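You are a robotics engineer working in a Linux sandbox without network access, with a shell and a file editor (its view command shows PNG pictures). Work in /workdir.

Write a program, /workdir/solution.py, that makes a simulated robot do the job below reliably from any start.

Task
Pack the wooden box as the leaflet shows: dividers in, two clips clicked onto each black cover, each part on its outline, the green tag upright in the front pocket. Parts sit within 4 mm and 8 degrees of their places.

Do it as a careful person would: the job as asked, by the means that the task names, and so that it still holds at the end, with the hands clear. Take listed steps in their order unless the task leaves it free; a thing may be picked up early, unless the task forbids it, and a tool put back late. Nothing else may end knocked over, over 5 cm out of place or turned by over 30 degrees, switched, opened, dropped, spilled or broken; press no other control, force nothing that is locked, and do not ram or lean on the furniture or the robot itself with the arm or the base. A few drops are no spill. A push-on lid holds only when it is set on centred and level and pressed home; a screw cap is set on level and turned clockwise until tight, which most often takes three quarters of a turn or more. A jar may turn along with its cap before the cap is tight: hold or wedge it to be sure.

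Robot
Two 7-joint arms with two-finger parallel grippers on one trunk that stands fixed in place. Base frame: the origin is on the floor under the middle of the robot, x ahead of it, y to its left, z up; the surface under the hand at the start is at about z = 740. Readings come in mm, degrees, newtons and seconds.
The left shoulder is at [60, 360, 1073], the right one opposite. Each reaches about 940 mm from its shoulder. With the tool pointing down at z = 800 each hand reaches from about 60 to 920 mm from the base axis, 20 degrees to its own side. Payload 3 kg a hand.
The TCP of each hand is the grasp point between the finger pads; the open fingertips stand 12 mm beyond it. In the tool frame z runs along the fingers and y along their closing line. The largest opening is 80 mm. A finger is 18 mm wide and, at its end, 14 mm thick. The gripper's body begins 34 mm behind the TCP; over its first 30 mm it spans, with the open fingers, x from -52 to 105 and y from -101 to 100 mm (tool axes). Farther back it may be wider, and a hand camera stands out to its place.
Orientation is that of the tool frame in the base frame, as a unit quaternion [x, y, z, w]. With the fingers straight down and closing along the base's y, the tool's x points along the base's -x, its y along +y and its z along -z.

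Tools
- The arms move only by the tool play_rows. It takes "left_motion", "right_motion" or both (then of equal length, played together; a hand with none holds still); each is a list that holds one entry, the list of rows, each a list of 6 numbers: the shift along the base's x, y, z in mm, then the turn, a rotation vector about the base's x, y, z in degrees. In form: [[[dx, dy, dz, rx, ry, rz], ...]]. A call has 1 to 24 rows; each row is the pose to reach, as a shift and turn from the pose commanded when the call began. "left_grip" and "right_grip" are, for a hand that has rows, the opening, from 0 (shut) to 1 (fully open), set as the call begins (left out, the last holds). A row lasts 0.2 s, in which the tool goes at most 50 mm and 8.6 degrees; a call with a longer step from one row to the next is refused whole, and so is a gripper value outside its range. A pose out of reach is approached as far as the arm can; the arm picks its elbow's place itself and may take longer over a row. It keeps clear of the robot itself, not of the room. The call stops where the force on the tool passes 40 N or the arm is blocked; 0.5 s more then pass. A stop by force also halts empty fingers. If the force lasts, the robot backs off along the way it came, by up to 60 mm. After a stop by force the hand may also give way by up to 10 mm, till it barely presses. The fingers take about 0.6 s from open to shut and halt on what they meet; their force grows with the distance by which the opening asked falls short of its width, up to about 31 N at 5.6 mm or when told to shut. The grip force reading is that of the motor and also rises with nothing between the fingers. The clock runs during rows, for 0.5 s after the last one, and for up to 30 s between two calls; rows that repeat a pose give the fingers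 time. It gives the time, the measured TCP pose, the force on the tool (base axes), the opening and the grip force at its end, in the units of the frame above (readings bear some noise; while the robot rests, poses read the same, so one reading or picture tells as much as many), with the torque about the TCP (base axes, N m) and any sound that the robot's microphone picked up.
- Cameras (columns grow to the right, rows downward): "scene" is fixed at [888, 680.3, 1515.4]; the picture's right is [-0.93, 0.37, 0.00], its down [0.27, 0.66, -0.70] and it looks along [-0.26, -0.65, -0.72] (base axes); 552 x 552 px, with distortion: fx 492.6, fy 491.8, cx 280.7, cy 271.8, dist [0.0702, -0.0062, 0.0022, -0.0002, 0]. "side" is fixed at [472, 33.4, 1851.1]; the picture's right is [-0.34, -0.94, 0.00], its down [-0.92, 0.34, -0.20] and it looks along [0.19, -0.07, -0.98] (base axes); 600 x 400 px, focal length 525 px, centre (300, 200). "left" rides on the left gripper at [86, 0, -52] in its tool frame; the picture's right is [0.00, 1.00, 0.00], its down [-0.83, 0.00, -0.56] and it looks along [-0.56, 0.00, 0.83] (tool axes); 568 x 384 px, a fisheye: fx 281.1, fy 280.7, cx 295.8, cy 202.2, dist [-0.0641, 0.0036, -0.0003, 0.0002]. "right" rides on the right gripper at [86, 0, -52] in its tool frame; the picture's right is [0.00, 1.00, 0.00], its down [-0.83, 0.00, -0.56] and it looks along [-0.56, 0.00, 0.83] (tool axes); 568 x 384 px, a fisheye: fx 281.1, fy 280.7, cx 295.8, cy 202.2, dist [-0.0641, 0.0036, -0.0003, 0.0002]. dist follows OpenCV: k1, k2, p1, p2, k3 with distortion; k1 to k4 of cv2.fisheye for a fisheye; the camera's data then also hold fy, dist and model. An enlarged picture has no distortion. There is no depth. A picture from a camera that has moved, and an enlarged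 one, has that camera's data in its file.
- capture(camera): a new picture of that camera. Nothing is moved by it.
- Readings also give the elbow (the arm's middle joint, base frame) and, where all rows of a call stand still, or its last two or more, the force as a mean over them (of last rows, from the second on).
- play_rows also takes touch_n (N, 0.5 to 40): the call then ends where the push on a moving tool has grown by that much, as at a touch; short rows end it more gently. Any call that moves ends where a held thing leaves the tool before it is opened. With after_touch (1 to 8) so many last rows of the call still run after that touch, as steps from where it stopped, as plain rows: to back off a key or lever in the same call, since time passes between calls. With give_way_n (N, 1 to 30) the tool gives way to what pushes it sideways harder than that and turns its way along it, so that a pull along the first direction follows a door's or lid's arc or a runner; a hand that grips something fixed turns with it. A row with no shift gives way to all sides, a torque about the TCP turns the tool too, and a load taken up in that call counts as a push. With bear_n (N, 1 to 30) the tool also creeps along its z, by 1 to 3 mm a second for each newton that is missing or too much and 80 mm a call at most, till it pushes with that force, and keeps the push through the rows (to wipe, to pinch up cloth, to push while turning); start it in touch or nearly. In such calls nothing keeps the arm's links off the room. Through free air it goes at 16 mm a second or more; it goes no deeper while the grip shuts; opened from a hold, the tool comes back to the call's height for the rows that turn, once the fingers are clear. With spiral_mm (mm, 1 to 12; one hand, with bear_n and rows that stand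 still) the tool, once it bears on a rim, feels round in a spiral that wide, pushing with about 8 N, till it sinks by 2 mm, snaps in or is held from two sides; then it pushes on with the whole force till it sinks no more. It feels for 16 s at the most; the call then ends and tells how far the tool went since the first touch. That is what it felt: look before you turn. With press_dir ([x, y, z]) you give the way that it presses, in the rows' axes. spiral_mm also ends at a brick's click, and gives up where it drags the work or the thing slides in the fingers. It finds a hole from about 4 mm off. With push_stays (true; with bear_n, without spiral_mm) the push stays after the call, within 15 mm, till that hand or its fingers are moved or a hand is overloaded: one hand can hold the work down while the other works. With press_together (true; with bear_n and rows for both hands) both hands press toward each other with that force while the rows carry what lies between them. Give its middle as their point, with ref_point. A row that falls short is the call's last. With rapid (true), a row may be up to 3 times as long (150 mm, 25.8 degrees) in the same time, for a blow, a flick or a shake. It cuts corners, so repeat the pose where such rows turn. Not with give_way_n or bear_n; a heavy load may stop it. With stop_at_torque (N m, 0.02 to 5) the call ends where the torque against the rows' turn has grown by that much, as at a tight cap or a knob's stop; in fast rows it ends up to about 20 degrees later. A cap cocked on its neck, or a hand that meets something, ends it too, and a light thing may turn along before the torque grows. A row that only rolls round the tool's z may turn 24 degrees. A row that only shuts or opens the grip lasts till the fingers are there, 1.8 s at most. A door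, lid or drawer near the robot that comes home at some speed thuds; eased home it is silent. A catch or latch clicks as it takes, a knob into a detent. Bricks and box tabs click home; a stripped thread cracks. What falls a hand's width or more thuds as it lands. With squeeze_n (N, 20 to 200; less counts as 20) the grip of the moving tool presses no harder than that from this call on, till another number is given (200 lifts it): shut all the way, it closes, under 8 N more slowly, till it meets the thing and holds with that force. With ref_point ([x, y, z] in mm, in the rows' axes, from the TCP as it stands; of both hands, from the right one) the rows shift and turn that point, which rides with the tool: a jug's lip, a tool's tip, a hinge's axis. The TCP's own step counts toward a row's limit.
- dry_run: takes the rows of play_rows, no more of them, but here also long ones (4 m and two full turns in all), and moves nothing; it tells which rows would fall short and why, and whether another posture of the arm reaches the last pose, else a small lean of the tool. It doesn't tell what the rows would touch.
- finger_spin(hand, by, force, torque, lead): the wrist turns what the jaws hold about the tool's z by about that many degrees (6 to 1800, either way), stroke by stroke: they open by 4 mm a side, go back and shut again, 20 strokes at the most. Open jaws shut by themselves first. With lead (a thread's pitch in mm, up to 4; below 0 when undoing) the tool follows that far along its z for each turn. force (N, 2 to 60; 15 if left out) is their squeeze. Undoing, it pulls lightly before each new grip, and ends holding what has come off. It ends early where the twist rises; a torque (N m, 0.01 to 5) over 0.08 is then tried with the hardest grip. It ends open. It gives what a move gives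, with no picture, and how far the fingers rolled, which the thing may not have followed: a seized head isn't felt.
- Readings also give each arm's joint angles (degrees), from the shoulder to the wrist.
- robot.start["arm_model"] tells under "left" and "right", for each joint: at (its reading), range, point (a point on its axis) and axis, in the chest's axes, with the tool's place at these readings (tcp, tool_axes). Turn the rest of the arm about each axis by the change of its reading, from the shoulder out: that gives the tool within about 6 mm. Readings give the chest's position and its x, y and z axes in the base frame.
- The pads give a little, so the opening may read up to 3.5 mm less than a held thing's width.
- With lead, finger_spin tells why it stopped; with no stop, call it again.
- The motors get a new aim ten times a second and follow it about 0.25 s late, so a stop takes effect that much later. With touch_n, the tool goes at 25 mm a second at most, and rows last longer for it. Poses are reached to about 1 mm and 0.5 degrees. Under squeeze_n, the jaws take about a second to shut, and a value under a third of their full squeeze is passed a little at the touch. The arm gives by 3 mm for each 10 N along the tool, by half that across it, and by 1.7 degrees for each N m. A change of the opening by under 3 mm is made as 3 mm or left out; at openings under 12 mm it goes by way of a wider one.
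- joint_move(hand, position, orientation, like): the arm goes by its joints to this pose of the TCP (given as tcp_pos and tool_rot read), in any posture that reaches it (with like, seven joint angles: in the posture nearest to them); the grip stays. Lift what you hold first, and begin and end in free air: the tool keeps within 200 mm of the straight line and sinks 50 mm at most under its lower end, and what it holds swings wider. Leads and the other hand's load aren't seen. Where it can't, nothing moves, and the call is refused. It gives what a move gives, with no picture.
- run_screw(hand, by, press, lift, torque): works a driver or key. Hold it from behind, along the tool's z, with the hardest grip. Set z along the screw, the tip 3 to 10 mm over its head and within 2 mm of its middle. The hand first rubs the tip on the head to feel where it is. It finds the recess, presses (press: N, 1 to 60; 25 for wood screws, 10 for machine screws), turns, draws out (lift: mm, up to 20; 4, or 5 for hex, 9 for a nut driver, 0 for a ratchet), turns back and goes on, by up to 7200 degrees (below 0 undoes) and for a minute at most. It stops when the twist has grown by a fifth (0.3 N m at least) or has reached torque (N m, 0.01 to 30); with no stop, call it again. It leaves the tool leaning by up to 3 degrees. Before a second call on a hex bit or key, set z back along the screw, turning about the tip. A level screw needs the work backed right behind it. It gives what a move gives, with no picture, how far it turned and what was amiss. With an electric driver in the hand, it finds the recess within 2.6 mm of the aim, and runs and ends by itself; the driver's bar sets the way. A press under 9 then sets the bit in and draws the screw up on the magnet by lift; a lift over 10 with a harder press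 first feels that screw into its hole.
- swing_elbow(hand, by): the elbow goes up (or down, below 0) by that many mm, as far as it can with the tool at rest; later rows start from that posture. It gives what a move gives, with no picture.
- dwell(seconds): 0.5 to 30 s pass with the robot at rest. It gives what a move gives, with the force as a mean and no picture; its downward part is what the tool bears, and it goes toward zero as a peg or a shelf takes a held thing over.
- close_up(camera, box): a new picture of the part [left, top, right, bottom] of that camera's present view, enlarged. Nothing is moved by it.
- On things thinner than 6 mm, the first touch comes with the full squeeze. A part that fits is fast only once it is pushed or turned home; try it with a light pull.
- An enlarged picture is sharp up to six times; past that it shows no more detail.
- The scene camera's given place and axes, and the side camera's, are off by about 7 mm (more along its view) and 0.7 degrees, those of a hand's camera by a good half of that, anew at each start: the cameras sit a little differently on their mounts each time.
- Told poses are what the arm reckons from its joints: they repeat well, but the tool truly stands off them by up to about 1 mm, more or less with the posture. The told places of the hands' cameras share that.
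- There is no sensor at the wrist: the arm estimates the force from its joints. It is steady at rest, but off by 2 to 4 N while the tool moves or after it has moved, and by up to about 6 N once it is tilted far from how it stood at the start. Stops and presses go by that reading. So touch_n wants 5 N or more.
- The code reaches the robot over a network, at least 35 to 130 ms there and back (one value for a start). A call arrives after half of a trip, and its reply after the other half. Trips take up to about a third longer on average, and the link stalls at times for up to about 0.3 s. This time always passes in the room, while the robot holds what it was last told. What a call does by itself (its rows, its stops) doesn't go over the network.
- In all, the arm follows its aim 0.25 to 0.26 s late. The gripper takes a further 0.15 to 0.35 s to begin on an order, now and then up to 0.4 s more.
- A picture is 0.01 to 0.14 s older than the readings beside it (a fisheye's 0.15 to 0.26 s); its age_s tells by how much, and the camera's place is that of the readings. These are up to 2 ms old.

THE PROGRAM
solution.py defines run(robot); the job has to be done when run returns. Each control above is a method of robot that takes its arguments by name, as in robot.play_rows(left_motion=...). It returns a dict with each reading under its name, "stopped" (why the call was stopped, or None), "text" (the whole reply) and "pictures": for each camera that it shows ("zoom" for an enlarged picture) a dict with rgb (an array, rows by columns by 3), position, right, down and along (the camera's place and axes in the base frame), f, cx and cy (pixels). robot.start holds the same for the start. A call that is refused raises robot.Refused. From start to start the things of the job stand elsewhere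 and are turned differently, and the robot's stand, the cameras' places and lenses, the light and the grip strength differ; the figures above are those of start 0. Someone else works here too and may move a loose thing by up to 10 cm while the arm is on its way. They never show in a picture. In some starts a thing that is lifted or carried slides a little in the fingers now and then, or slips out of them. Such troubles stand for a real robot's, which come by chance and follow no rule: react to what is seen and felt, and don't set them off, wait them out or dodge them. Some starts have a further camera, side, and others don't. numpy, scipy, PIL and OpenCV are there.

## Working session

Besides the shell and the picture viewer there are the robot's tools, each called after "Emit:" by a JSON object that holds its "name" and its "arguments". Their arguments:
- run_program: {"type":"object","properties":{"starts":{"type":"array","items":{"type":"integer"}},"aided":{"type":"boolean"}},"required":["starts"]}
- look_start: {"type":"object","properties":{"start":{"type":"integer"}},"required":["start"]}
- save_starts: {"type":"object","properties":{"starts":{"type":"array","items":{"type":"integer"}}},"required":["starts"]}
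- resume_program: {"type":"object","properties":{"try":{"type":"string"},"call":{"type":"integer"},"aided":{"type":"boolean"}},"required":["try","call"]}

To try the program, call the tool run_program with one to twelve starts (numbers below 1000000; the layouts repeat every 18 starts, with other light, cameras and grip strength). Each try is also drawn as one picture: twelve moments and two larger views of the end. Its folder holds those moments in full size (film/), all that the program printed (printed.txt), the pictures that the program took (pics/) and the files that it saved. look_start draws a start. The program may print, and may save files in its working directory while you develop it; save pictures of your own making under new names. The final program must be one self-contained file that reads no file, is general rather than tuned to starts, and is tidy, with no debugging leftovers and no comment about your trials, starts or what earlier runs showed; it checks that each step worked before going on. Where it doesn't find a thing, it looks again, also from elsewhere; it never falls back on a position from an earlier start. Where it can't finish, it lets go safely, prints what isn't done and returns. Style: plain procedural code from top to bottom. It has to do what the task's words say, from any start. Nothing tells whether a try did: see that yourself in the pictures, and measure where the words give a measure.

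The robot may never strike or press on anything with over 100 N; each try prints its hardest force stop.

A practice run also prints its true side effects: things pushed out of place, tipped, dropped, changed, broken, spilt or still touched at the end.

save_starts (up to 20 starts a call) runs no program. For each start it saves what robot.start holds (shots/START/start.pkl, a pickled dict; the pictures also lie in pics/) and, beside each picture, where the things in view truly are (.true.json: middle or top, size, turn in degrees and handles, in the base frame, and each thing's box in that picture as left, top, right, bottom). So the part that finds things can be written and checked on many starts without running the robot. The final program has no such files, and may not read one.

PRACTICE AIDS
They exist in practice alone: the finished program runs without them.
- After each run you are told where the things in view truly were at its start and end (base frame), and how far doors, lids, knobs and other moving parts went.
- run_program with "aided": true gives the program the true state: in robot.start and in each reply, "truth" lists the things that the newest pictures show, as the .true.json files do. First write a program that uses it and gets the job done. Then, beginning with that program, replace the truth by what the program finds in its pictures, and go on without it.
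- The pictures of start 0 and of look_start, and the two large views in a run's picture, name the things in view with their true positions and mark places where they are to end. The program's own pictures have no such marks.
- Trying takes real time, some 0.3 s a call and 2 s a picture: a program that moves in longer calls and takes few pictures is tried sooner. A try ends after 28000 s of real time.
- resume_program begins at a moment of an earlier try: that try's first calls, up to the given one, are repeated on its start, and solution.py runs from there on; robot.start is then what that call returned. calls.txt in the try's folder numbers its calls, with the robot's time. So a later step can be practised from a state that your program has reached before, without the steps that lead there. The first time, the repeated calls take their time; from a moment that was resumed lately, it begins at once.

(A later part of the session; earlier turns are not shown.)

View /workdir/dev/m.png

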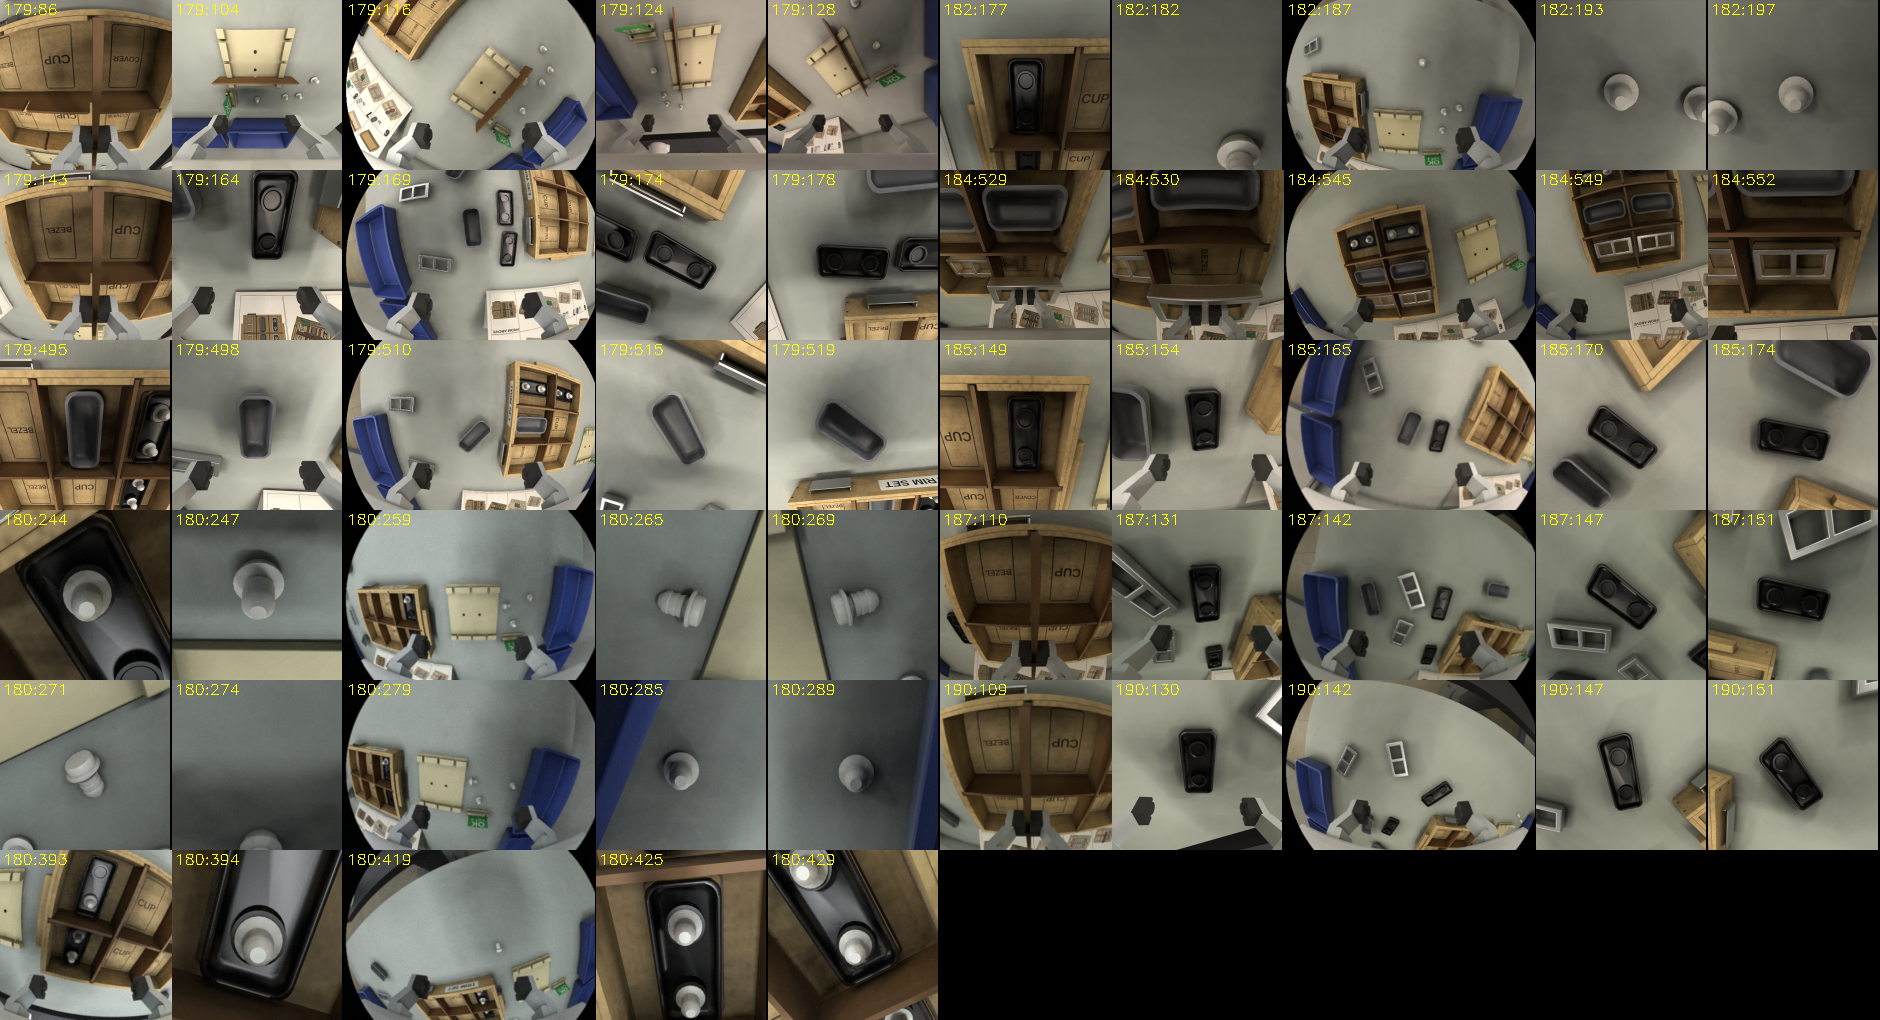

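View /workdir/dev/m2.png

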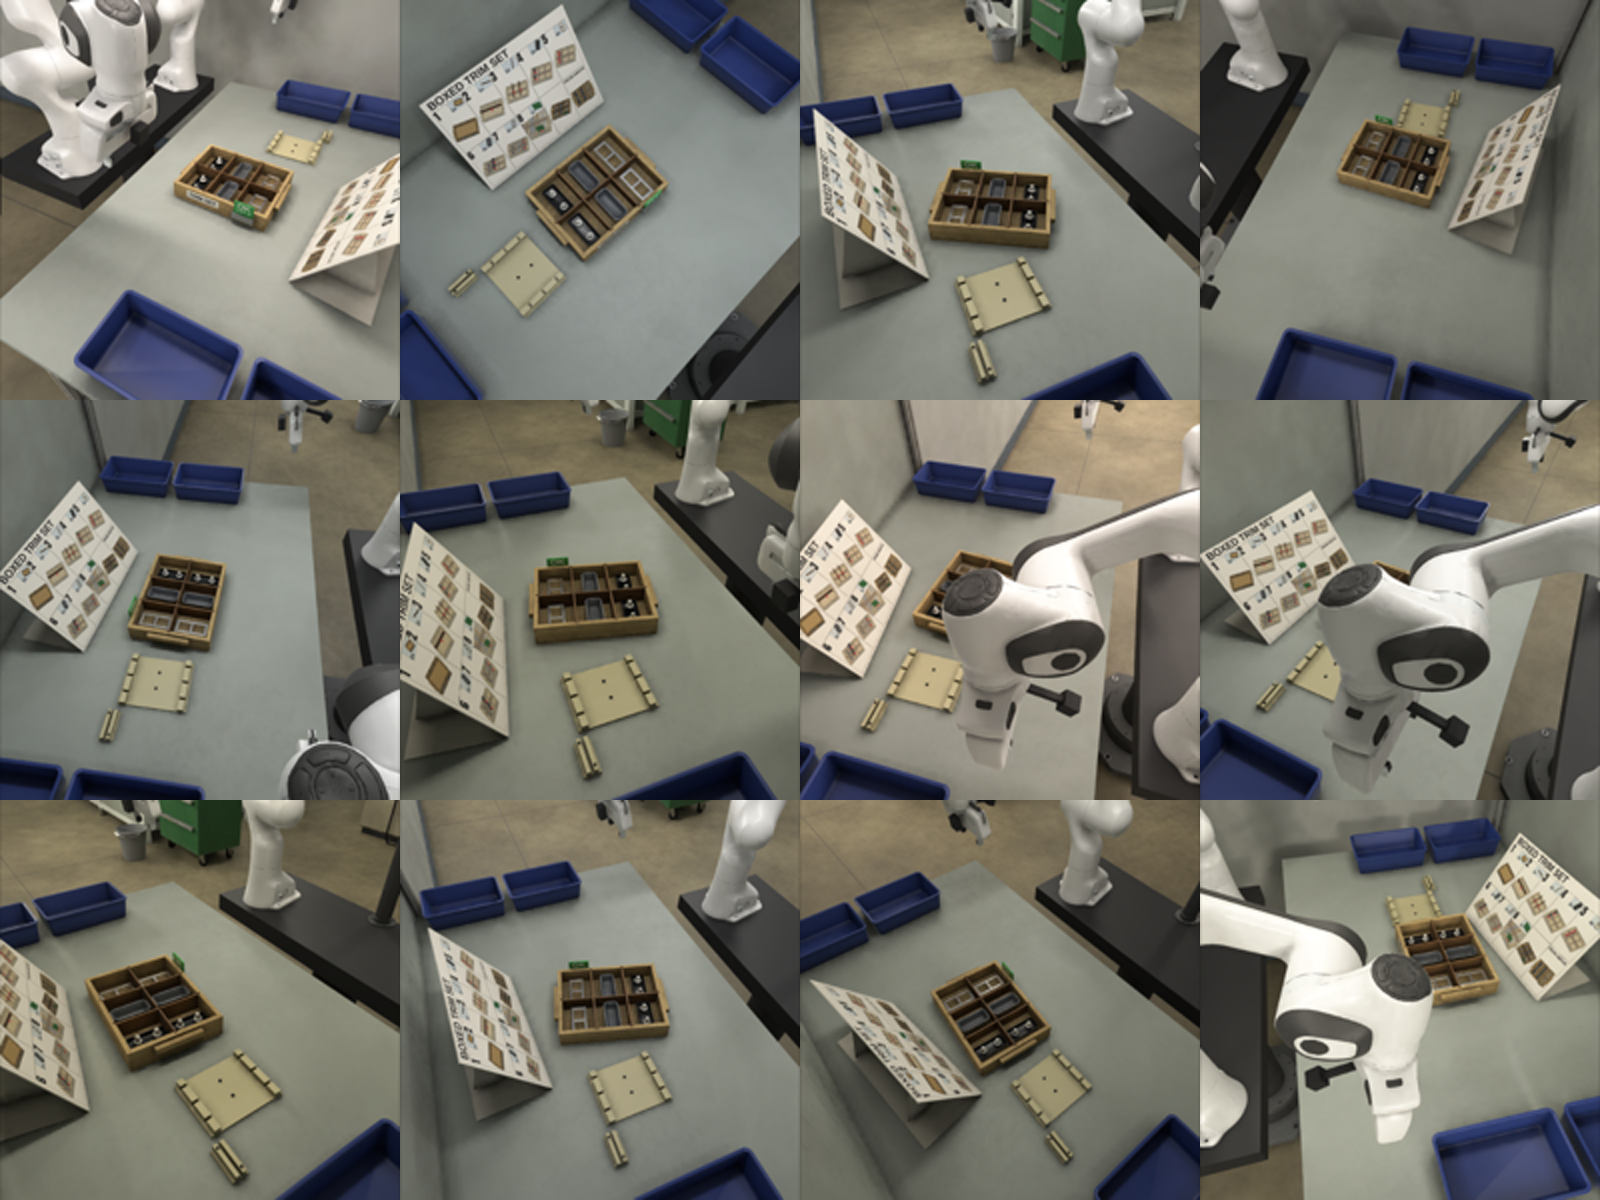

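```bash
cd /workdir; grep -nEi 'note\(|truth|debug|open\(|imwrite|pickle|\.save|trial[^s]|start [0-9]|TODO|earlier|sleep' solution.py; grep -nE '^\s*(import|from) |print\(' solution.py; awk 'length>130' solution.py | wc -l; cmp solution.py runs/035_start190/solution.py && echo "same file as tested"
```

```text
2:import contextlib
3:import functools
4:import itertools
6:import cv2
7:import numpy as np
8:from scipy import ndimage
9:from scipy.optimize import least_squares
10:from scipy.spatial.distance import cdist
11:from scipy.spatial.transform import Rotation
2151:            print("Stopped:", reason)
2152:    print("Not packed: " + ", ".join(STEPS[step][0] for step in steps_left()) if steps_left() else "The box is packed.")
0
same file as tested
```

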